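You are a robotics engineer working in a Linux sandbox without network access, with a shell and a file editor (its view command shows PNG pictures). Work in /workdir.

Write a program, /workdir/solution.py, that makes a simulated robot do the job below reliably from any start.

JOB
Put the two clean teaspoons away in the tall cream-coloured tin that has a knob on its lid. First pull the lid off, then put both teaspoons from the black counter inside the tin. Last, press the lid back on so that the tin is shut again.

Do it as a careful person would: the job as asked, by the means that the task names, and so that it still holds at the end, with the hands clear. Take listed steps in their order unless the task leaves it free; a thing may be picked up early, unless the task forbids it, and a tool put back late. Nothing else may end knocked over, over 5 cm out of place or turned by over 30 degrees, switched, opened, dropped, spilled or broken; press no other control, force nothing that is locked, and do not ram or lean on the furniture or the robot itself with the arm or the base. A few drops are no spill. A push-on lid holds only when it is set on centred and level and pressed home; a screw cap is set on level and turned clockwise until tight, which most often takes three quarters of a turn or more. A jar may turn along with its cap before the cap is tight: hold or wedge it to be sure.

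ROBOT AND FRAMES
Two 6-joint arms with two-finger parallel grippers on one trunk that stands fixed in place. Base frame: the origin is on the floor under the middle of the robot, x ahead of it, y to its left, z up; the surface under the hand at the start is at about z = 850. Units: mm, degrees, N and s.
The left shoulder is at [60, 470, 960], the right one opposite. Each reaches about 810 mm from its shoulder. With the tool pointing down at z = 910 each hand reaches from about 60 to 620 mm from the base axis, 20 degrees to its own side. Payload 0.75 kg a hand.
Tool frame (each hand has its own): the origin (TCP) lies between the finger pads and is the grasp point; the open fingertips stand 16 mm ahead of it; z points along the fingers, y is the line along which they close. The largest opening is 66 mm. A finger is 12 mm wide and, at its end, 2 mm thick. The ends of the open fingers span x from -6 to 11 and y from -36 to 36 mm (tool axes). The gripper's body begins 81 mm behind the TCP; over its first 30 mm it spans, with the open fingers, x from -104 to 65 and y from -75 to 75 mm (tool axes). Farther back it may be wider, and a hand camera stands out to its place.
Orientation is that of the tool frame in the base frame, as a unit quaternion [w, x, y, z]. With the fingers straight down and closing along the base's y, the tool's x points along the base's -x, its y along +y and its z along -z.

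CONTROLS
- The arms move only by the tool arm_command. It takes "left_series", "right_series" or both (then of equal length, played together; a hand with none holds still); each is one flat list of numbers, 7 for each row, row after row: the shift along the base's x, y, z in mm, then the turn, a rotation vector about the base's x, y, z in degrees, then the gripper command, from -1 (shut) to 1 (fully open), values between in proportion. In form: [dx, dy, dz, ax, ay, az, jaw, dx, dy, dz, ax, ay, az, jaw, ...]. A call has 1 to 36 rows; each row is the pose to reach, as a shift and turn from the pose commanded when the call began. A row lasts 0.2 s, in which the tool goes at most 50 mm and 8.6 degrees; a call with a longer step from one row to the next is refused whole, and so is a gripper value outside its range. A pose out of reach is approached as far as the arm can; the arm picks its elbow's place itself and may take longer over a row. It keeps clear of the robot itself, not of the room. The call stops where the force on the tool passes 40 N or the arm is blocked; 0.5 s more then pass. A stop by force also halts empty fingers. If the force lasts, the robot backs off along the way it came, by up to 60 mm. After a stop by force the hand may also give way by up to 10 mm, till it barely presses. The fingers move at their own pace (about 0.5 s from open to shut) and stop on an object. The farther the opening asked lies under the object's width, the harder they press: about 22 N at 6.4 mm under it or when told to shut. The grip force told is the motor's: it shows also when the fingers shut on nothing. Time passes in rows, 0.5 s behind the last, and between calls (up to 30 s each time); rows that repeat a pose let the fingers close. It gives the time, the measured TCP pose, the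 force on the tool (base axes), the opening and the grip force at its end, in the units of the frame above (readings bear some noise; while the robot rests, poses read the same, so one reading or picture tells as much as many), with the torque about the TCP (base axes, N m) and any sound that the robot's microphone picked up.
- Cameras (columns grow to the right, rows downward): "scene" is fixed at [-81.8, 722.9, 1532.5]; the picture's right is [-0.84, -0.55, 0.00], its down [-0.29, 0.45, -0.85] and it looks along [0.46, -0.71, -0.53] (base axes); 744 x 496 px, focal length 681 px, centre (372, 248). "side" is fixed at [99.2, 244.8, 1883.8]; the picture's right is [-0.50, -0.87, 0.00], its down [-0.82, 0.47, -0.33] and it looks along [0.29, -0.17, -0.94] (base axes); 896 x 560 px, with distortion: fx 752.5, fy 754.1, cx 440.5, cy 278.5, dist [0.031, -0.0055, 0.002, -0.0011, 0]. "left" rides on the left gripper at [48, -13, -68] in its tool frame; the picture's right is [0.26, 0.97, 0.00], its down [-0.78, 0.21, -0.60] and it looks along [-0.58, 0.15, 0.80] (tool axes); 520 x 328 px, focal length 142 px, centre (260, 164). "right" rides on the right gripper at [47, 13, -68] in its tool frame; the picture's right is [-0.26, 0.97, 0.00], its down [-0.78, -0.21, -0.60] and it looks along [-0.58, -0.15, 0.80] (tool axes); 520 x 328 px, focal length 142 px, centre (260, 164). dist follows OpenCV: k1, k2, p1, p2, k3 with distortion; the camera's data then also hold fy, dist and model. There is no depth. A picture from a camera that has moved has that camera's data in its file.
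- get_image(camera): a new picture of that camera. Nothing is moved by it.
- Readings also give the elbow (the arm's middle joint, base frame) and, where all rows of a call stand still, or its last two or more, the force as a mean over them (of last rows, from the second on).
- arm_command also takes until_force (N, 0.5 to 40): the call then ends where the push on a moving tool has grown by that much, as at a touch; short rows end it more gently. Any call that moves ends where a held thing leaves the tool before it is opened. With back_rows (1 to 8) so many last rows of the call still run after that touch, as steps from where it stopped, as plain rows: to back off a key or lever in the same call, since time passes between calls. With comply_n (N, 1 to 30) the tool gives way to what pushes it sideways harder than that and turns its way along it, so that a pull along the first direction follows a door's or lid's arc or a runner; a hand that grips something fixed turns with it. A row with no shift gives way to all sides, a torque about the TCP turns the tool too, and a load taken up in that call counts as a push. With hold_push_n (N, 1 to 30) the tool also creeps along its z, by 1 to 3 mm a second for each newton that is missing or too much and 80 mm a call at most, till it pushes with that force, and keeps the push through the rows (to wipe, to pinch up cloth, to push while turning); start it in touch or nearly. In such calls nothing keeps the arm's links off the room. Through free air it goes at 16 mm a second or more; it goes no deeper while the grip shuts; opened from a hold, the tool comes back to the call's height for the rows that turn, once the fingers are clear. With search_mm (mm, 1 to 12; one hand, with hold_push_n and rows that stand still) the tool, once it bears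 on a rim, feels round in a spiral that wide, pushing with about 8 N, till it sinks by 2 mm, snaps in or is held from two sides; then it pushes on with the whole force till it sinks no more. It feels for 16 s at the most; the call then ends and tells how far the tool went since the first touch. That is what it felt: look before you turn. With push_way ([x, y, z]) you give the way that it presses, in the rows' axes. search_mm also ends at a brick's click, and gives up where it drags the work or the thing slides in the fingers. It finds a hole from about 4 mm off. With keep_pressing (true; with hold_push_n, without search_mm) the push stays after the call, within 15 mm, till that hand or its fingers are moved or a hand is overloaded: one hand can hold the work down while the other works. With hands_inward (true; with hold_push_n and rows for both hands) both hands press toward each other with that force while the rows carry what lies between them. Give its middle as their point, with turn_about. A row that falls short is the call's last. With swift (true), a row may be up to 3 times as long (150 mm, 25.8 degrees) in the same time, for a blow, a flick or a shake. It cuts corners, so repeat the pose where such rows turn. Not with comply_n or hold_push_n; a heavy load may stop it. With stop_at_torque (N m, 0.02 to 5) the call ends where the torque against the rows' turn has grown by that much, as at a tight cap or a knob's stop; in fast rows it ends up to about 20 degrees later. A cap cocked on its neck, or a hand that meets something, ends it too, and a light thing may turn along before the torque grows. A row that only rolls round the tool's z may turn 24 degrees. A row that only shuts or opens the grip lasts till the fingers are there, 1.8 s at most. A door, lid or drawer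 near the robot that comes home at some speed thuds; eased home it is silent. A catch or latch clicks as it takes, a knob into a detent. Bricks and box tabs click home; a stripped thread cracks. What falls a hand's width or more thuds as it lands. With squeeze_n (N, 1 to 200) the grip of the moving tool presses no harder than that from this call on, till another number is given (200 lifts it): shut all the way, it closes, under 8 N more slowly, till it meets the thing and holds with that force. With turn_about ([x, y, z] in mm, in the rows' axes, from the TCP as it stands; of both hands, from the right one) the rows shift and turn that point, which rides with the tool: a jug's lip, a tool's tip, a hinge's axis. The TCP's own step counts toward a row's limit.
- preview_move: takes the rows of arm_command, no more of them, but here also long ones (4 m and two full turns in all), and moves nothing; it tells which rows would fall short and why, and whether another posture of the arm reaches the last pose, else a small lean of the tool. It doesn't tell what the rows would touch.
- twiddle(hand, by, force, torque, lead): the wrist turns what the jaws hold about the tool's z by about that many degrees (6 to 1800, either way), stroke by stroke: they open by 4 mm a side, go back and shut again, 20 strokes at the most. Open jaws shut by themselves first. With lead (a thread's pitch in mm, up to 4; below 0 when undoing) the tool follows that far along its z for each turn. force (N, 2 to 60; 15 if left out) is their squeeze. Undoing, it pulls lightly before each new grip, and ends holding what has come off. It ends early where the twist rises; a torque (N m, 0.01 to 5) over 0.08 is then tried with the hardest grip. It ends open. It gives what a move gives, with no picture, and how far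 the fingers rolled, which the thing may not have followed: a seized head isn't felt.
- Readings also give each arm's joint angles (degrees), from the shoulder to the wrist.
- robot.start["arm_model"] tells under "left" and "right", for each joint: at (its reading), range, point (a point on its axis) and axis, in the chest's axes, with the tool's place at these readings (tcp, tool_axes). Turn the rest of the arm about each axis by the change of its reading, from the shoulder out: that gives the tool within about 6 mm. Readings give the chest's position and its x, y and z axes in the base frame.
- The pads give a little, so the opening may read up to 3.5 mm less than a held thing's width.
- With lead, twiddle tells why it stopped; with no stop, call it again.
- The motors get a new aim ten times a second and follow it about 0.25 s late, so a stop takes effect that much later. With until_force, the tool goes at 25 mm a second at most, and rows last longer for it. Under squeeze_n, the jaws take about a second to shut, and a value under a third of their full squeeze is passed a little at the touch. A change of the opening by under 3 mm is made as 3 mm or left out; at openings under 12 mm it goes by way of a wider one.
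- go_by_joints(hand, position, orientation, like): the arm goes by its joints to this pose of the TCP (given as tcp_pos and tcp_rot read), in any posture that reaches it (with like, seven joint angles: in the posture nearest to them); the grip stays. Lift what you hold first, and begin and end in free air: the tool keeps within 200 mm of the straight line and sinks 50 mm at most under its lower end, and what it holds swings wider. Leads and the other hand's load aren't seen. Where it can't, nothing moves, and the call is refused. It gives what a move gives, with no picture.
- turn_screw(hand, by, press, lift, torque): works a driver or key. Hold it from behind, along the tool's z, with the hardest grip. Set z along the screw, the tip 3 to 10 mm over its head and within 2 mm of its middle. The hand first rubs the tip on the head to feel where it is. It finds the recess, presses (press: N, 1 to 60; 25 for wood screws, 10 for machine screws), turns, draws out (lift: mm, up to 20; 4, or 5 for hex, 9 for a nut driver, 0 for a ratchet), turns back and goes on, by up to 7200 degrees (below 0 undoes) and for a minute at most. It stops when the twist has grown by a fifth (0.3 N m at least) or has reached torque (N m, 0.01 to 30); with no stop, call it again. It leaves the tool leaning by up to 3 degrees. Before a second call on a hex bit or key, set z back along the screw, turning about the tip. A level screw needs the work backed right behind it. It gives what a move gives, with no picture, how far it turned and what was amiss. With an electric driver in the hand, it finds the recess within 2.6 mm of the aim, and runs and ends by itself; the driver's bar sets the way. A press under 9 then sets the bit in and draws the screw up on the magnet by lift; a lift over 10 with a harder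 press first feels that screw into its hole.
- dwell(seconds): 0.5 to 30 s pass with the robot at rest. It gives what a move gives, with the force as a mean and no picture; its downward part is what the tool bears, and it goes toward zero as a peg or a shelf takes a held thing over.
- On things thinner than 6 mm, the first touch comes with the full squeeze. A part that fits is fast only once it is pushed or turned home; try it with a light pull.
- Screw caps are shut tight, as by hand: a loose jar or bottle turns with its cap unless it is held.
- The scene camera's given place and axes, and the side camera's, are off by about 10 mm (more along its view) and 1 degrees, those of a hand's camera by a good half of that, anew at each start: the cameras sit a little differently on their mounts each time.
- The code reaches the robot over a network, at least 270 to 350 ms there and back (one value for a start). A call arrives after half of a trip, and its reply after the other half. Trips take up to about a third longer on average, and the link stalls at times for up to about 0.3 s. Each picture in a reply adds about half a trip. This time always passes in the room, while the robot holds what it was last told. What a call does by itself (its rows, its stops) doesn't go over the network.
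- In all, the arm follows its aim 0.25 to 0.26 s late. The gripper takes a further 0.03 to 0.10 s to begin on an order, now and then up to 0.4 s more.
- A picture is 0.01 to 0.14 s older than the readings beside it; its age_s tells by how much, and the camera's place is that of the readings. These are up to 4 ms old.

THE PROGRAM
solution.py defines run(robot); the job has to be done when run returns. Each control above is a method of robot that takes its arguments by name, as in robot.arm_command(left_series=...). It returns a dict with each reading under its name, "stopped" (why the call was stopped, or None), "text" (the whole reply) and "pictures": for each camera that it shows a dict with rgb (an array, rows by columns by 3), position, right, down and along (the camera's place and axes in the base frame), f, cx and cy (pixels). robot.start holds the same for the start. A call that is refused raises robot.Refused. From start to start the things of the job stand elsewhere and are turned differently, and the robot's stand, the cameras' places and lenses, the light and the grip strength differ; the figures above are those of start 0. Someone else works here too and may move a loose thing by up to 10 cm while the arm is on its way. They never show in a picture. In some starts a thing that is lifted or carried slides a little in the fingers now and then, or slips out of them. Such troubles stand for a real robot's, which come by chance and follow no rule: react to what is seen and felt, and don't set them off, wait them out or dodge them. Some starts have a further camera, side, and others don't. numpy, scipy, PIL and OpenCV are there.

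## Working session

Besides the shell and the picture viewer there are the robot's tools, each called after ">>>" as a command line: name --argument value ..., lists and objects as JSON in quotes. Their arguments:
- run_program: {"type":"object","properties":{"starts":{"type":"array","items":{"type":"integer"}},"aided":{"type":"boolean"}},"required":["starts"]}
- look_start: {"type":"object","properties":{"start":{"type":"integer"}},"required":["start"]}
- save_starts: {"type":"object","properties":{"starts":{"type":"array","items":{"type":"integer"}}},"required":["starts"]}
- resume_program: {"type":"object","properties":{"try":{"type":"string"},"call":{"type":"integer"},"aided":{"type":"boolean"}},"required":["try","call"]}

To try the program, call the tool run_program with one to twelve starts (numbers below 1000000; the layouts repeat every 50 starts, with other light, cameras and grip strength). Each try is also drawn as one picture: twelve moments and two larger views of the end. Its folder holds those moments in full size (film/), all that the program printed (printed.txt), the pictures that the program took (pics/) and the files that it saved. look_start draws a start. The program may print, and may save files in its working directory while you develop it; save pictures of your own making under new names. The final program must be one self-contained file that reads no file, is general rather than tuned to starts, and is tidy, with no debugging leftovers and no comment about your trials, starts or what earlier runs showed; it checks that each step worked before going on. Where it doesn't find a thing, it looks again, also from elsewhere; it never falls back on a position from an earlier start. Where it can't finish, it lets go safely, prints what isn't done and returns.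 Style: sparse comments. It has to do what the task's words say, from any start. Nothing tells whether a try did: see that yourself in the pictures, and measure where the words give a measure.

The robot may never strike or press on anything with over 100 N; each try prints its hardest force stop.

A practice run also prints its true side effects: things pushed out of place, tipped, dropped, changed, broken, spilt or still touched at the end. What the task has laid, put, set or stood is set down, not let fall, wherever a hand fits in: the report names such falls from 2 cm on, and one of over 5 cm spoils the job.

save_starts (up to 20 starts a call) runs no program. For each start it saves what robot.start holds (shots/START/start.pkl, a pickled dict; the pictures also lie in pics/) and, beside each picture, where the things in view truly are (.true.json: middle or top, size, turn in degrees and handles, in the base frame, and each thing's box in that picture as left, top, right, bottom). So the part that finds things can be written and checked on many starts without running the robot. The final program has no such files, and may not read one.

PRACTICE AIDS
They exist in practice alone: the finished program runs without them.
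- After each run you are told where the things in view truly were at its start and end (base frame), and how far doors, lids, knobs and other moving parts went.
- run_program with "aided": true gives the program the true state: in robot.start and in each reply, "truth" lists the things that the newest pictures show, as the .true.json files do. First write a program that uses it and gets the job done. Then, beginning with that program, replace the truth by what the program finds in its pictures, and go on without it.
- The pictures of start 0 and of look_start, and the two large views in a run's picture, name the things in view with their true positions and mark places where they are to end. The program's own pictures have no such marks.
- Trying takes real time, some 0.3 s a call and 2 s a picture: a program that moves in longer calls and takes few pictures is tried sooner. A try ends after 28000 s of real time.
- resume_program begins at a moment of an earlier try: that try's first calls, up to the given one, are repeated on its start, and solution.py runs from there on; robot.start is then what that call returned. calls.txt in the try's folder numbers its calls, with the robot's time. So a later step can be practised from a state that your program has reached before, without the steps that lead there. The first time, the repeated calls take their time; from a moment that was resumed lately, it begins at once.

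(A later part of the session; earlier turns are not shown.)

```bash
cd /workdir && ls && wc -l src/* && cat build.sh && cat src/h_job.py
```

```text
build.sh
dev
final.py
mont.py
pics
runs
shots
show.py
solution.py
src
start0
tmp
tools_summ.py
   69 src/a_head.py
  233 src/b_arm.py
  270 src/c_view.py
   88 src/d_spoon.py
   33 src/dbg.py
  149 src/e_eye.py
  120 src/f_room.py
  282 src/g_plan.py
  492 src/h_job.py
 1736 total
#!/bin/bash
cd /workdir; cat src/a_head.py src/dbg.py $(ls src/[b-y]_*.py) "$@" > solution.py
class Hold:
    """Where the lid sits in a hand, kept up to date by that hand's camera."""

    def __init__(self, arm, eyes, lid):
        self.arm, self.eyes = arm, eyes
        self.origin, self.axis = (lid.origin - arm.p) @ arm.axes, lid.axis @ arm.axes
        self.upright = self.axis if lid.axis[2] < math.cos(math.radians(7)) else UP @ arm.axes
        self.look()
        self.bias = turn(np.degrees(np.cross(self.axis, self.upright)))

    def look(self):
        arm = self.arm
        lid = Round(LID, arm.p + arm.axes @ self.origin, arm.axes @ self.axis)
        view = self.eyes.look(arm.side)
        for slack in (8.0, 3.0):
            lid.fit(view, slack, slack, slack)
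        check(self.eyes, lid)  #D
        if arm.width < 12:
            arm.load = NOTHING
            raise Failure("the lid slipped out of the fingers")
        if lid.match > 0.4:
            self.origin, self.axis = (lid.origin - arm.p) @ arm.axes, lid.axis @ arm.axes
        arm.load = (lid.parts()[0][1][::3] - arm.p) @ arm.axes

    def pose(self, origin, lean=np.zeros(3), swing=0.0):
        """The tool's pose that puts the lid's origin at a place, turned by lean from level."""
        upright = self.bias @ self.axis
        axes = tool_axes(self.arm.azimuth(origin) + swing, math.degrees(math.acos(-upright[2])))
        axes = turn(lean) @ turn(np.degrees(np.cross(axes @ upright, UP))) @ axes
        return origin - axes @ self.origin, axes

    def resting(self, spot, swing):
        """The tool's pose with the lid on the counter: level, or on its near edge if only that is in reach."""
        for degrees in range(0, 31, 3):
            lean = -degrees * heading(self.arm.azimuth(spot) + swing + 90)
            p, axes = self.pose(spot + LID_RADIUS * math.sin(math.radians(degrees)) * UP, lean, swing)
            if self.arm.chain.reaches(np.array([p, p + 60 * UP]), axes, reserve=0.6).all():
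                return p, axes
        raise Failure("the lid has slid too far in the fingers")


class Watch:
    """One hand keeps an eye on the tin while the other works over it."""

    def __init__(self, arm, eyes, tin):
        self.arm, self.eyes, self.origin = arm, eyes, tin.origin
        self.post = arm.p, arm.axes
        self.first = eyes.look(arm.side)

    def drift(self):
        """How far the tin has slid; Failure if it has been moved more than a little."""
        view = self.eyes.look(self.arm.side)
        view.paint(view.hidden, self.origin + revolve([(72.0, -20.0), (72.0, 90.0)]))
        self.first.hidden = view.hidden
        before, now = (Round(TIN, self.origin).fit(shot, 10.0, 0.5, 0.5) for shot in (self.first, view))
        log("    drift", now.origin - before.origin, before.match, now.match, now.support)  #D
        if now.match < 0.7 * before.match or flat_distance(now.origin, before.origin) > 15:
            raise Failure("the tin has been moved")
        return at_height(now.origin - before.origin, 0.0)


class Job:
    PARKED = 0, 330, 20, 190
    PERCHES = [((45, 450, 24), (45, 400, 0), (15, 500, 15)), ((55, 480, 15), (28, 400, 10), (-8, 450, 15))]

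    def __init__(self, robot):
        self.link = Link(robot)
        self.arms = [Arm(self.link, side) for side in ("left", "right")]
        self.eyes = Eyes(self.link, self.arms)
        self.room = Room()
        self.plan = Planner(self.arms, self.eyes, self.room)
        self.troubles = (Failure, robot.Refused)
        self.perches = itertools.cycle(self.PERCHES)
        self.spoons, self.unsure = [], False  # those on the counter, and whether they have to be sought afresh
        self.stowed, self.shut = 0, True

    def attempt(self, step, tries=4):
        """Repeats a step until it works; each step begins by looking how things stand."""
        for left in reversed(range(tries)):
            try:
                return step()
            except self.troubles as trouble:
                log("TROUBLE", step.__name__, trouble)  #D
                print("  trouble:", step.__name__, self.link.count, trouble)  #D
                self.clear_hands()
                if not left:
                    raise Failure(str(trouble)) from trouble

    # Getting about

    def travel(self, arm, p, axes):
        if not arm.chain.reaches(p, axes, reserve=1.0):
            raise Failure(f"the {arm.side} hand cannot reach {np.round(p).tolist()}")
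        other = self.plan.other(arm)
        if not len(other.load) and self.plan.crowded(arm, p, axes):
            log("  make way")  #D
            self.go(other, *self.perch_pose(other, *self.PARKED))
        self.go(arm, p, axes)

    def go(self, arm, p, axes):
        for _ in range(4):
            if not arm.in_step:
                arm.sync()
            done = arm.follow(self.plan.route(arm, p, axes, 3.0 if len(arm.load) else 4.5))
            arm.report("travel", p)  #D
            if done:
                return
        raise Failure(f"the {arm.side} arm was stopped")

    @staticmethod
    def perch_pose(arm, inward, out, tilt, up=145.0):
        """A pose high over the counter, turned by so many degrees toward the robot's middle."""
        azimuth = -inward * np.sign(arm.shoulder[1])
        return arm.shoulder + out * heading(azimuth) + up * UP, tool_axes(azimuth, tilt)

    def perch(self, arm, *place):
        p, axes = self.perch_pose(arm, *place)
        if np.linalg.norm(arm.p - p) > 15:
            self.travel(arm, p, axes)

    def park(self, *arms):
        for arm in arms:
            self.perch(arm, *self.PARKED)

    def look_at(self, arm, target, swing=0.0, nearest=235):
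        if arm.opening < MAX_OPENING:
            arm.grip(MAX_OPENING)
        self.travel(arm, *self.plan.vantage(arm, target, swing, nearest))
        return self.eyes.look(arm.side)

    def clear_hands(self):
        """Lowers whatever is still held onto what lies under it, lets go and draws back."""
        for arm in self.arms:
            with contextlib.suppress(*self.troubles):
                if len(arm.load):
                    depths = np.arange(0.0, 300, 3)
                    gaps = self.plan.gaps(arm, arm.p - depths[:, None] * UP, arm.axes).min(1)
                    arm.move(arm.p - depths[np.argmax(~(gaps > 3))] * UP, step=10.0, free=False)
            with contextlib.suppress(*self.troubles):
                arm.release(max(arm.opening, 44.0))
                self.park(arm)

    # Finding things

    def tour(self):
        """Views of the counter from both hands and from the fixed cameras."""
        views, perches = [], next(self.perches)
        for arm in self.arms:
            arm.opening = MAX_OPENING
            for place in perches:
                self.perch(arm, *place)
                views.append(self.eyes.look(arm.side))
            self.park(arm)
        return views + [self.eyes.look(name) for name in self.eyes.fixed]

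    def circle_tin(self):
        views = []
        for arm in self.arms:
            for swing in (-22, 22):
                with contextlib.suppress(Failure):
                    views.append(self.look_at(arm, self.room.tin - 35 * UP, swing))
            self.park(arm)
        return views

    def spoons_in(self, views, least=0.8):
        for view in views:
            view.paint(view.hidden, self.room.tin + 1.06 * TIN[0][1])
        spoons = distinct([spoon for view in views for spoon in find_spoons(view) if spoon.match > least], 60.0)
        log("spoons", [(s.middle, round(s.yaw), round(s.match, 2)) for s in spoons])  #D
        return spoons

    def spot_tin(self, views):
        tins = [tin.origin for view in views if (tin := find_round(view, (SHUT_TIN, OPEN_TIN), RIM))]
        if not tins:
            raise Failure("the tin is nowhere to be seen")
        self.room.tin = at_height(np.median(tins, axis=0), RIM)

    def survey(self):
        for arm in self.arms:
            for inward, tilt in ((18, 55), (5, 65), (30, 60)):
                self.perch(arm, inward, 440, tilt, 200)
                if self.eyes.calibrate(arm):
                    break
            self.park(arm)
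        views = self.tour()
        self.spot_tin(views)
        self.room.lid = at_height(self.room.tin, LID_SHUT)
        views += self.circle_tin()
        for arm in self.arms:
            own = [view for view in views if view.name == arm.side]
            skew = hand_skew([(view, tin) for view in own if (tin := find_round(view, (SHUT_TIN,), RIM))])
            log("skew", arm.side, turn_vector(skew))  #D
            arm.unskew(skew)
            for view in own:
                view.unskew(skew)
                self.room.carve(view)
        for view in views:
            if view.tool is None and (tin := find_round(view, (SHUT_TIN,), RIM)):
                view.align(tin.origin, self.room.tin)
                self.room.carve(view)
        self.room.forget(self.room.tin, TIN_RADIUS + 30)
        self.spoons = self.spoons_in(views)
        for spoon in self.spoons:
            for point in spoon.spine():
                self.room.forget(point, 30)

    def locate(self, arm, shapes, origin, nearest=235):
        """Looks closely at the tin or the lid where it was last seen, then from other sides."""
        for swing in (0, -25, 25):
            view = self.look_at(arm, origin + shapes[0][0][1].mean(0) / 2, swing, nearest)
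            found = max((Round(shape, origin).fit(view, 25.0) for shape in shapes), key=lambda fit: fit.match)
            if found.match < 0.8 or not found.fits(view):
                found = find_round(view, shapes, origin[2])
            if found:
                check(self, found.fit(view, 6.0))  #D
                return found.fit(view, 6.0)
        return None

    def find_tin(self, arm):
        """Whether the tin is open or has the lid on, and where this arm has to seek it."""
        tin = self.locate(arm, (OPEN_TIN, SHUT_TIN), self.room.tin)
        if tin is None:
            self.spot_tin(self.tour())
            raise Failure("the tin is not where it was")
        self.room.tin = at_height(tin.origin, RIM)
        if tin.shape is SHUT_TIN:
            self.room.lid = at_height(tin.origin, LID_SHUT)
        return tin

    def find_lid(self, arm):
        lid = None if self.room.lid is None else self.locate(arm, (LID,), at_height(self.room.lid, COUNTER))
        if lid is None:
            lids = [lid for view in self.tour() + self.circle_tin()
                    if (lid := find_round(view, (LID,), COUNTER)) and flat_distance(lid.origin, self.room.tin) > 95]
            if not lids:
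                raise Failure("the lid is nowhere to be seen")
            lid = max(lids, key=lambda lid: lid.match * lid.support)
        self.room.lid = at_height(lid.origin, COUNTER)
        return lid

    def watch(self, arm):
        """Posts the other hand to watch the tin."""
        other = self.plan.other(arm)
        tin = self.locate(other, (OPEN_TIN, SHUT_TIN), self.room.tin, nearest=320)
        if tin is None:
            raise Failure("the tin is not where it was")
        return Watch(other, self.eyes, tin)

    def drift(self, watch):
        if np.linalg.norm(watch.arm.p - watch.post[0]) > 10:
            self.go(watch.arm, *watch.post)
        return watch.drift()

    # The lid

    def take_lid(self, arm, lid, tilt, swing=0.0):
        """Closes in on the knob by sight and grips it."""
        for back in (70.0, 30.0):
            p, axes = knob_pose(arm, lid.origin + KNOB_RISE * lid.axis, tilt, swing)
            if back > 50:
                self.travel(arm, p - back * axes[:, 2] + 8 * UP, axes)
            else:
                arm.move(p - back * axes[:, 2], axes)
            view = self.eyes.look(arm.side)
            lid = Round(LID, lid.origin, lid.axis).fit(view, 10.0, 6.0, 3.0)
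            check(self, lid)  #D
            if lid.match < 0.35 or sample(view.maps["wood"], view.project(lid.parts()[-1][1].mean(0)[None]))[0] < 0.3:
                raise Failure("the lid is not where it was")
        arm.settle(*knob_pose(arm, lid.origin + KNOB_RISE * lid.axis, tilt, swing))
        arm.grip(0.0)
        if not 14 < arm.width < 25:
            raise Failure("the fingers missed the knob")
        self.room.lid = None
        return Hold(arm, self.eyes, lid)

    def leave_lid(self, arm, origin):
        arm.release(MAX_OPENING)
        self.room.lid = origin
        arm.move(arm.p - 50 * arm.axes[:, 2] + 20 * UP, free=False)

    def lay_lid(self, hold, carry):
        arm = carry.arm
        p, axes = hold.resting(carry.spot, carry.swing)
        self.travel(arm, p + 60 * UP, axes)
        hold.look()
        p, axes = hold.resting(carry.spot, carry.swing)
        arm.move(p + 14 * UP, axes, 10.0, free=False)
        arm.touch_down(p, axes)
        arm.relax(0.5)
        self.leave_lid(arm, carry.spot)

    def pull_lid(self, carry):
        arm = carry.arm
        log("carry", arm.side, carry.spot, carry.tilt, carry.swing, carry.cost)  #D
        watch = self.watch(arm)
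        lid = Round(LID, self.find_tin(arm).origin + (LID_SHUT - RIM) * UP)
        hold = self.take_lid(arm, lid, carry.tilt)
        start = arm.p
        arm.move(start + 38 * UP, step=6.0, free=False)
        self.shut = False
        try:
            self.drift(watch)
        except Failure:
            arm.move(start, step=6.0, free=False)
            self.leave_lid(arm, at_height(self.room.tin, LID_SHUT))
            raise
        hold.look()
        self.lay_lid(hold, carry)

    def open_tin(self):
        """Ends with the tin seen open and its lid seen on the counter."""
        arm = min(self.arms, key=lambda arm: flat_distance(arm.shoulder, self.room.tin))
        self.park(self.plan.other(arm))
        if self.find_tin(arm).shape is SHUT_TIN:
            carry = self.plan.lid_removal(self.spoons)
            arm = carry.arm
            self.pull_lid(carry)
            if self.find_tin(arm).shape is SHUT_TIN:
                raise Failure("the lid is still on the tin")
        return arm, self.find_lid(arm)

    def seat_lid(self, arm, hold, rim):
        """Hooks the lid's near edge over the rim, lowers the far edge and presses; True once it has snapped home."""
        near = -heading(arm.azimuth(rim))
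        lean = 12 * np.cross(UP, near)
        steps = [(14, 4, 1), (-3, 4, 1), (-6, -7, 0), (0, -8, 0)] + [(0, -depth, 0) for depth in range(14, 36, 4)]
        poses = [hold.pose(rim + shift * near + rise * UP, part * lean) for shift, rise, part in steps]
        if not all(arm.chain.reaches(*pose, reserve=0.8) for pose in poses):
            raise Failure("the lid has slid too far in the fingers")
        arm.move(*hold.pose(rim + 14 * near + 26 * UP, lean))
        arm.settle(*hold.pose(rim + 14 * near + 16 * UP, lean))
        lid_check(self, arm, hold, rim)  #D
        self.link.sounds.clear()
        for pose in poses:
            done = arm.move(*pose, step=4.0, free=False)
            if self.link.heard("snap") or not done:
                break
        return self.link.heard("snap")

    def close_tin(self):
        looker, lid = self.open_tin()
        carry = self.plan.carry(self.room.lid[None])
        arm = carry.arm
        log("carry", arm.side, carry.spot, carry.tilt, carry.swing, carry.cost)  #D
        watch = self.watch(arm)
        if arm is not looker:
            lid = self.find_lid(arm)
            self.find_tin(arm)
        p, axes = knob_pose(arm, self.room.tin + (KNOB_RISE + 5) * UP, carry.tilt)
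        self.travel(arm, p - 35 * axes[:, 2], axes)
        rim = Round(OPEN_TIN, self.room.tin).fit(self.eyes.look(arm.side), 10.0, 6.0, 3.0)
        check(self, rim)  #D
        if rim.match < 0.5:
            raise Failure("the tin is not where it was")
        hold = self.take_lid(arm, lid, carry.tilt, carry.swing)
        try:
            arm.move(arm.p + 55 * UP, step=10.0, free=False)
            self.travel(arm, *hold.pose(rim.origin + 32 * UP))
            for aside in (0.0, 4.0, -4.0):
                hold.look()
                if self.seat_lid(arm, hold, rim.origin + self.drift(watch) + aside * heading(arm.azimuth(rim.origin) + 90)):
                    break
                print("  no snap", self.link.count)  #D
                arm.move(*hold.pose(rim.origin + 32 * UP), step=6.0, free=False)
            else:
                raise Failure("the lid does not go home")
        except self.troubles:
            if len(arm.load):
                self.lay_lid(hold, carry)
            raise
        arm.relax(0.35)
        self.leave_lid(arm, at_height(rim.origin, LID_SHUT))
        if self.link.heard("pop") or self.find_tin(arm).shape is not SHUT_TIN:
            raise Failure("the lid did not stay on")
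        self.shut = True

    # The spoons

    def sight_spoon(self, arm, spoon, search):
        view = self.eyes.look(arm.side)
        guesses = [spoon] + [seen for seen in (find_spoons(view) if search else [])
                             if flat_distance(seen.middle, spoon.middle) < 30 and abs(wrap(seen.yaw - spoon.yaw)) < 20]
        seen = max((guess.refitted(view, close=True) for guess in guesses), key=lambda seen: seen.match)
        check(self, seen)  #D
        if seen.match < 0.5:
            raise Failure("a teaspoon is not where it was")
        return seen

    def take_spoon(self, arm, grasp, spoon):
        """Closes in on a spoon by sight and pinches its handle; gives the place where it lay."""
        p, axes = grasp.pose(spoon)
        self.travel(arm, over(arm, p, 100), axes)
        for rise in (30.0, 14.0):
            spoon = self.sight_spoon(arm, spoon, search=rise > 20)
            spoon.middle[2] = (spoon.middle[2] + COUNTER) / 2 if rise < 20 else spoon.middle[2]
            p, axes = grasp.pose(spoon)
            arm.opening = SPOON_OPENING
            arm.move(p + rise * UP, axes, rise / 2)
        arm.touch_down(p, axes)
        arm.relax(0.65)
        arm.grip(0.0)
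        if not 3.0 < arm.width < 14:
            self.plan.misses.append(grasp)
            arm.grip(SPOON_OPENING)
            arm.move(over(arm, p, 60), axes, 10.0, free=False)
            raise Failure("the fingers missed a teaspoon")
        arm.load = grasp.load()
        arm.move(p + 25 * UP, axes, 8.0, free=False)
        arm.move(over(arm, p, 70), axes)
        return spoon

    def lay_spoon(self, arm, grasp, spoon):
        p, axes = grasp.pose(spoon)
        self.travel(arm, over(arm, p, 70), axes)
        arm.move(p + 35 * UP, axes)
        arm.move(p + 16 * UP, axes, 10.0, free=False)
        arm.touch_down(p, axes)
        arm.relax(0.65)
        arm.release(SPOON_OPENING)
        arm.move(p + 35 * UP, axes, 10.0, free=False)
        arm.move(over(arm, p, 70), axes)

    def insert(self, arm, grasp, drop, watch):
        self.travel(arm, self.room.tin + drop.entry, drop.axes)
        tin = self.room.tin + self.drift(watch)
        arm.settle(tin + drop.entry, drop.axes, 3.0, tries=2)
        spoon_check(self, arm)  #D
        arm.move(tin + drop.end, drop.axes, 10.0, free=False)
        spoon_check(self, arm)  #D
        arm.release(grasp.release)
        arm.move(tin + drop.entry, drop.axes, free=False)

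    def stow_spoon(self):
        self.park(*self.arms)
        if self.unsure or not self.spoons:
            self.spoons = self.spoons_in(self.tour() + self.circle_tin(), 0.72)
        if not self.spoons:
            if self.stowed < 2:
                raise Failure("no teaspoon is to be seen on the counter")
            return
        self.unsure = True
        spoon, *others = self.spoons
        pick = self.plan.pick(spoon, others)
        if pick.stage:
            log("detour", pick.arm.side, pick.grasp, pick.stage.middle, pick.stage.yaw)  #D
            self.take_spoon(pick.arm, pick.grasp, spoon)
            self.lay_spoon(pick.arm, pick.grasp, pick.stage)
            self.park(pick.arm)
            spoon, pick = pick.stage, self.plan.pick(pick.stage, others, detour=False)
        arm, grasp = pick.arm, pick.grasp
        self.find_tin(arm)
        drop = self.plan.drop(arm, grasp)
        if drop is None:
            raise Failure("the tin is out of reach with a teaspoon")
        log("stow", arm.side, grasp, drop.cost)  #D
        watch = self.watch(arm)
        spoon = self.take_spoon(arm, grasp, spoon)
        try:
            self.insert(arm, grasp, drop, watch)
        except self.troubles:
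            if len(arm.load):
                self.lay_spoon(arm, grasp, spoon)
            elif flat_distance(arm.p, self.room.tin + drop.end) < 60:
                self.stowed += 1
            raise
        self.stowed += 1
        self.find_tin(arm)
        self.spoons = distinct(others + self.spoons_in([self.eyes.look(side) for side in self.eyes.mounts]), 60.0)
        self.unsure = len(self.spoons) > len(others)

    def work(self):
        self.attempt(self.survey, 3)
        self.attempt(self.open_tin)
        try:
            for _ in range(5):
                if self.spoons or self.stowed < 2:
                    self.attempt(self.stow_spoon, 5)
        finally:
            self.attempt(self.close_tin)
            self.clear_hands()


def run(robot):
    job = Job(robot)
    try:
        job.work()
    except Failure as failure:
        print(f"Stopped: {failure}.")
    if job.spoons or job.stowed < 2:
        print("Not done: the teaspoons are not both in the tin.")
    if not job.shut:
        print("Not done: the tin is not shut.")
```

```bash
cd /workdir && cat src/a_head.py src/b_arm.py src/dbg.py
```

```text
"""Put both teaspoons into the cream tin: pull the lid, stow the spoons, press the lid home."""
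import contextlib
import itertools
import math
from dataclasses import dataclass

import cv2
import numpy as np
from scipy import ndimage
from scipy.optimize import least_squares
from scipy.spatial.transform import Rotation

UP = np.array([0.0, 0.0, 1.0])
COUNTER = 850.0
TIN_RADIUS, TIN_HEIGHT = 53.0, 135.0
RIM = COUNTER + TIN_HEIGHT
LID_RADIUS = 56.0
KNOB_RISE = 39.0  # middle of the knob over the lid's lower edge
LID_SHUT = RIM - 14.0  # height of that edge on the shut tin
SPOON_LENGTH = 140.0
FINGERTIP = np.array([3.5, 0.0, 16.0])
MAX_OPENING, SPOON_OPENING = 66.0, 32.0
NOTHING = np.zeros((0, 3))


class Failure(Exception):
    """A step did not work."""


def unit(v):
    return v / np.linalg.norm(v, axis=-1, keepdims=True)


def turn(vector):
    return Rotation.from_rotvec(vector, degrees=True).as_matrix()


def turn_vector(matrix):
    return Rotation.from_matrix(matrix).as_rotvec(degrees=True)


def heading(degrees):
    angle = np.radians(degrees)
    return np.stack([np.cos(angle), np.sin(angle), 0.0 * angle], -1)


def bearing(v):
    return np.degrees(np.arctan2(v[..., 1], v[..., 0]))


def wrap(degrees):
    return (degrees + 180.0) % 360.0 - 180.0


def at_height(p, z):
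    return np.array([p[0], p[1], z], float)


def flat_distance(a, b):
    return np.linalg.norm(np.subtract(a, b)[..., :2], axis=-1)


def tool_axes(azimuth, tilt):
    """Fingers leaning by tilt from straight down toward azimuth, and closing level."""
    z = math.sin(math.radians(tilt)) * heading(azimuth) - math.cos(math.radians(tilt)) * UP
    y = heading(azimuth + 90.0)
    return np.stack([np.cross(y, z), y, z], -1)


class Chain:
    """Kinematics of one arm: shoulder yaw and pitch, elbow bend, and the wrist's roll, bend and roll."""

    LOWEST = np.array([-120.0, -60.0, 30.0, -165.0, 10.0, -166.0])
    HIGHEST = np.array([120.0, 77.0, 150.0, 165.0, 122.0, 166.0])
    RESERVE = np.array([5.0, 2.0, 14.0, 7.0, 4.0, 7.0])  # beyond what plans may use, for corrections

    def __init__(self, model, chest):
        points = np.array(model["point"]) + chest
        self.shoulder, elbow, wrist = points[1], points[3], points[5]
        self.upper = np.linalg.norm(elbow - self.shoulder)
        self.fore = np.linalg.norm(wrist - elbow)
        self.hand = np.linalg.norm(np.array(model["tcp"]) + chest - wrist)
        self.skew = np.eye(3)  # from the tool's axes as read to its true ones

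    def forward(self, q):
        upper = Rotation.from_euler("ZY", q[..., :2], degrees=True).as_matrix()
        fore = upper @ turn(q[..., 2:3] * [0.0, 1.0, 0.0])
        axes = fore @ Rotation.from_euler("ZYZ", q[..., 3:], degrees=True).as_matrix()
        wrist = self.shoulder + self.upper * upper[..., 2] + self.fore * fore[..., 2]
        return wrist + self.hand * axes[..., 2], axes @ self.skew

    def links(self, p, axes):
        """Elbow and wrist for tool poses; the elbow is NaN out of reach."""
        wrist = p - self.hand * axes @ self.skew[2]
        length = np.linalg.norm(wrist - self.shoulder, axis=-1, keepdims=True)
        line = (wrist - self.shoulder) / length
        along = (self.upper ** 2 - self.fore ** 2 + length ** 2) / (2 * length)
        with np.errstate(invalid="ignore"):
            rise = np.sqrt(self.upper ** 2 - along ** 2)
        return self.shoulder + along * line + rise * unit(UP - line[..., 2:] * line), wrist

    def inverse(self, p, axes):
        def between(a, b, about):
            return np.degrees(np.arctan2((np.cross(a, b) * about).sum(-1), (a * b).sum(-1)))

        elbow, wrist = self.links(p, axes)
        axes = axes @ self.skew.T
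        upper, fore, hand = elbow - self.shoulder, unit(wrist - elbow), axes[..., 2]
        side, bend = unit(np.cross(UP, wrist - self.shoulder)), unit(np.cross(fore, hand))
        return np.stack([between(heading(90.0), side, UP), between(UP, upper, side), between(upper, fore, side),
                         between(side, bend, fore), between(fore, hand, bend), between(bend, axes[..., 1], hand)], -1)

    def reaches(self, p, axes, reserve=0.0):
        q = self.inverse(p, axes)
        return ((q > self.LOWEST - reserve * self.RESERVE) & (q < self.HIGHEST + reserve * self.RESERVE)).all(-1)


class Link:
    """The robot's controls together with its newest readings."""

    def __init__(self, robot):
        self.robot = robot
        self.readings = dict(robot.start)
        self.sounds = []
        self.count = 0  #D

    def call(self, control, **arguments):
        reply = getattr(self.robot, control)(**arguments)
        self.readings.update(reply)
        if reply.get("heard"):
            self.sounds.append(str(reply["heard"]))
        self.count += 1  #D
        if reply.get("heard") or reply.get("stopped"): log("  !!", reply.get("heard"), reply.get("stopped"))  #D
        return reply

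    def heard(self, sound):
        return any(sound in heard for heard in self.sounds)


class Arm:
    """Moves one hand, making up for how far its soft joints trail their command."""

    def __init__(self, link, side):
        self.link, self.side = link, side
        self.chain = Chain(link.readings["arm_model"][side], np.array(link.readings["chest position"], float))
        self.shoulder = self.chain.shoulder
        self.lag = np.array([[0.15, 2.35, 0.8, 0.2, 0.35, 0.2], [-0.15, 0.2, 0.0, -0.2, -0.15, -0.2]])  # falling, rising angle
        self.opening = MAX_OPENING
        self.load = NOTHING  # points of what the hand holds, in the tool frame
        self.command, self.in_step = (self.p, self.axes), False

    def read(self, name):
        return self.link.readings[f"{self.side}_{name}"]

    @property
    def p(self):
        return np.array(self.read("tcp_pos"), float)

    @property
    def axes(self):
        w, x, y, z = self.read("tcp_rot")
        return Rotation.from_quat([x, y, z, w]).as_matrix() @ self.chain.skew

    @property
    def q(self):
        return self.chain.inverse(self.p, self.axes)

    @property
    def width(self):
        return float(self.read("grip_width"))

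    @property
    def stretched(self):
        return self.q[2] < 48

    def azimuth(self, point):
        return bearing(point - self.shoulder)

    def unskew(self, change):
        self.chain.skew = self.chain.skew @ change
        self.command = self.command[0], self.command[1] @ change

    def sync(self):
        """Makes the commanded pose known again, by commanding one in which the arm stays where it is."""
        p, axes = self.chain.forward(self.q - self.lag.mean(0) * self.weight(self.q))
        x, y, z, w = Rotation.from_matrix(axes @ self.chain.skew.T).as_quat().tolist()
        with contextlib.suppress(self.link.robot.Refused):
            reply = self.link.call("go_by_joints", hand=self.side, position=p.tolist(), orientation=[w, x, y, z],
                                   like=self.read("joint angles"))
            self.command, self.in_step = (p, axes), not reply["stopped"]
        self.report("sync", self.command[0])  #D

    def send(self, poses, **options):
        """Plays commanded poses; False where the robot stopped them."""
        rows, last = [], self.command
        for p, axes in poses:
            swing = turn_vector(axes @ last[1].T)
            count = math.ceil(max(np.linalg.norm(p - last[0]) / 48, np.linalg.norm(swing) / 8.2, 1))
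            rows += [(last[0] + (p - last[0]) * k / count, turn(swing * k / count) @ last[1])
                     for k in range(1, count + 1)]
            last = p, axes
        jaw = 2 * self.opening / MAX_OPENING - 1
        for first in range(0, len(rows), 36):
            part = rows[first:first + 36]
            series = [[*(p - self.command[0]), *turn_vector(axes @ self.command[1].T), jaw] for p, axes in part]
            reply = self.link.call("arm_command", **{f"{self.side}_series": np.ravel(series).tolist()}, **options)
            if reply["stopped"]:
                self.command, self.in_step = (self.p, self.axes), False
                if "left the tool" in reply["stopped"]:
                    self.load = NOTHING
                    raise Failure(f"something slipped out of the {self.side} hand")
                return False
            self.command = part[-1]
        return True

    def weight(self, q):
        """How a posture scales the lag: the shoulder's grows with the reach."""
        upper, fore = np.radians([q[1], q[1] + q[2]])
        reach = self.chain.upper * math.sin(upper) + self.chain.fore * math.sin(fore)
        return np.array([1.0, (reach + 80) / 500, 1.0, 1.0, 1.0, 1.0])

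    def follow(self, path, free=True):
        """Runs through joint postures; in free air it learns the lag from where it ends."""
        reference = self.q
        lag = (reference - self.chain.inverse(*self.command)) / self.weight(reference)
        way, poses = np.full(6, -1), []
        if not free or np.abs(lag - self.lag.mean(0)).max() > 2.5:
            lag = np.clip(lag, self.lag[1], self.lag[0])
        for q in path:
            moved = np.abs(q - reference) > 0.04
            way = np.where(moved, q > reference, way)
            lag = np.where(moved, np.where(q > reference, self.lag[1], self.lag[0]), lag)
            reference = np.where(moved, q, reference)
            poses.append(self.chain.forward(q - lag * self.weight(q)))
        done = self.send(poses)
        if done and free and self.in_step:
            with open("lag.txt", "a") as f: print(int(self.side == "left"), len(self.load), *np.round(self.q, 2), *way, *np.round(self.q - self.chain.inverse(*self.command), 3), *np.round(path[-1] - path[0], 2), *np.round(self.q - path[-1], 3), *self.read("wrist_force"), file=f)  #D
            error = np.clip(self.q - path[-1], -0.5, 0.5)
            for joint in np.flatnonzero(way >= 0):
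                self.lag[way[joint], joint] += 0.5 * error[joint]
            self.lag[0] = np.maximum(self.lag[0], self.lag[1])
        return done

    def line(self, p, axes, step, start=None):
        """Postures along a straight line, easing into its end."""
        p0, axes0 = start or (self.p, self.axes)
        swing = turn_vector(axes @ axes0.T)
        count = math.ceil(max(np.linalg.norm(p - p0) / step, np.linalg.norm(swing) / 6.0, 1))
        parts = np.append(np.arange(1, count), [count - 0.3, count]) / count
        return self.chain.inverse(p0 + parts[:, None] * (p - p0), turn(parts[:, None] * swing) @ axes0)

    def move(self, p, axes=None, step=20.0, free=True):
        """Goes straight. A stretched arm may sense a force that is not there, so in free air it starts again."""
        axes = self.axes if axes is None else axes
        for _ in range(3):
            path = self.line(p, axes, step)
            if np.isnan(path).any():
                raise Failure(f"the {self.side} hand cannot reach {np.round(p).tolist()}")
            done = self.follow(path, free)
            self.report("move", p)  #D
            if done or not self.stretched:
                break
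        if free and not done:
            raise Failure(f"the {self.side} arm was stopped")
        return done

    def settle(self, p, axes, tolerance=1.0, step=10.0, tries=4):
        for _ in range(tries):
            self.move(p, axes, step)
            if np.linalg.norm(self.p - p) < tolerance:
                return

    def touch_down(self, p, axes, most=24.0):
        """Goes down to a pose and on, until the hand stops sinking."""
        height = p[2] + 7
        while height > p[2] - most:
            before = self.p[2]
            height = min(height, before) - 3
            done = self.move(at_height(p, height), axes, 5.0, free=False)
            if not done or (before - self.p[2] < 1.3 and self.p[2] - height > 3.2):
                return
        raise Failure(f"the {self.side} hand did not come to rest on the counter")

    def relax(self, share):
        """Stops pushing on what the hand touches; with a share near 1 the arm is about to rise."""
        parts = np.array([0.5, share, share, 0.5, 0.5, 0.5])
        lag = (parts * self.lag[0] + (1 - parts) * self.lag[1]) * self.weight(self.q)
        self.send([self.chain.forward(self.q - lag)] * 2)
        self.report("relax")  #D

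    def grip(self, opening, **options):
        self.opening = opening
        self.send([self.command] * 2, **options)
        self.report("grip")  #D

    def release(self, opening):
        self.load = NOTHING
        self.grip(opening)

    def report(self, tag, goal=None):  #D
        log(f"[{self.link.count}] {self.side[0]} {tag} t={self.link.readings['t']} p={self.p} err={None if goal is None else self.p - goal} tilt={math.degrees(math.acos(min(1, -self.axes[2, 2]))):.1f} F={self.read('wrist_force')} w={self.width} e={np.round(self.q - self.chain.inverse(*self.command), 2).tolist()}")  #D

import pickle
np.set_printoptions(suppress=True, precision=1, linewidth=200)
_LOG = open("dbg.txt", "w")
def log(*a): print(*a, file=_LOG, flush=True)
_N = [0]
def record(eyes, name, picture):
    r = {k: v for k, v in eyes.link.readings.items() if k not in ("pictures", "text")}
    _N[0] += 1
    pickle.dump((name, picture, r, dict(eyes.mounts), dict(eyes.neutral), (eyes.link.count, [a.chain.skew for a in eyes.arms])), open(f"v{_N[0]:03d}_{name}.pkl", "wb"))
    log(f"  view {_N[0]} {name} [{eyes.link.count}]")
def _truth(job, name): return [t for t in job.link.readings.get("truth") or [] if t["name"] == name and "centre" in t]
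def check(job, found):
    if isinstance(found, Spoon):
        t = min(_truth(job, "teaspoon"), key=lambda t: flat_distance(t["centre"], found.middle), default=None)
        log("    = spoon", found.middle, round(found.yaw), round(found.match, 2), t and ("err", (found.middle-t["centre"])[:2], round(wrap(found.yaw-t["yaw"]))))
    else:
        name, dz = ("lid", -22) if found.shape is LID else ("tea canister", 67.5)
        t = _truth(job, name)
        log("    =", name[:3], found.origin, np.degrees(found.axis[:2]), round(found.match, 2), found.support, t and ("err", found.origin-t[0]["centre"]-dz*UP, t[0]["tilt"]))
def spoon_check(job, arm):
    if "truth" not in job.link.robot.start: return
    job.eyes.picture(job.plan.other(arm).side)
    mid = arm.p + arm.axes@(arm.load[0]+arm.load[-1])/2; d = unit(arm.axes@(arm.load[0]-arm.load[-1]))
    t = min(_truth(job, "teaspoon"), key=lambda t: np.linalg.norm(t["centre"]-mid), default=None); c = _truth(job, "tea canister")
    log("    = held spoon", mid, "tilt", round(math.degrees(math.asin(-d[2]))), "tip", arm.p+arm.axes@arm.load[0]-job.room.tin, t and c and ("relerr", (mid-job.room.tin)-(np.array(t["centre"])-c[0]["centre"]-67.5*UP), t["tilt"]))
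def lid_check(job, arm, hold, rim):
    if "truth" not in job.link.robot.start: return
    job.eyes.look(job.plan.other(arm).side)
    l, c = _truth(job, "lid"), _truth(job, "tea canister"); near = -heading(arm.azimuth(rim))
    mine = arm.p + arm.axes@(hold.origin + 22*hold.bias@hold.axis) - rim
    if l and c:
        e = np.array(l[0]["centre"])-c[0]["centre"]-67.5*UP - mine
        log("    = LIDERR near,side,up", round(e@near,1), round(e@np.cross(UP,near),1), round(e[2],1), "tilt", l[0]["tilt"])
```

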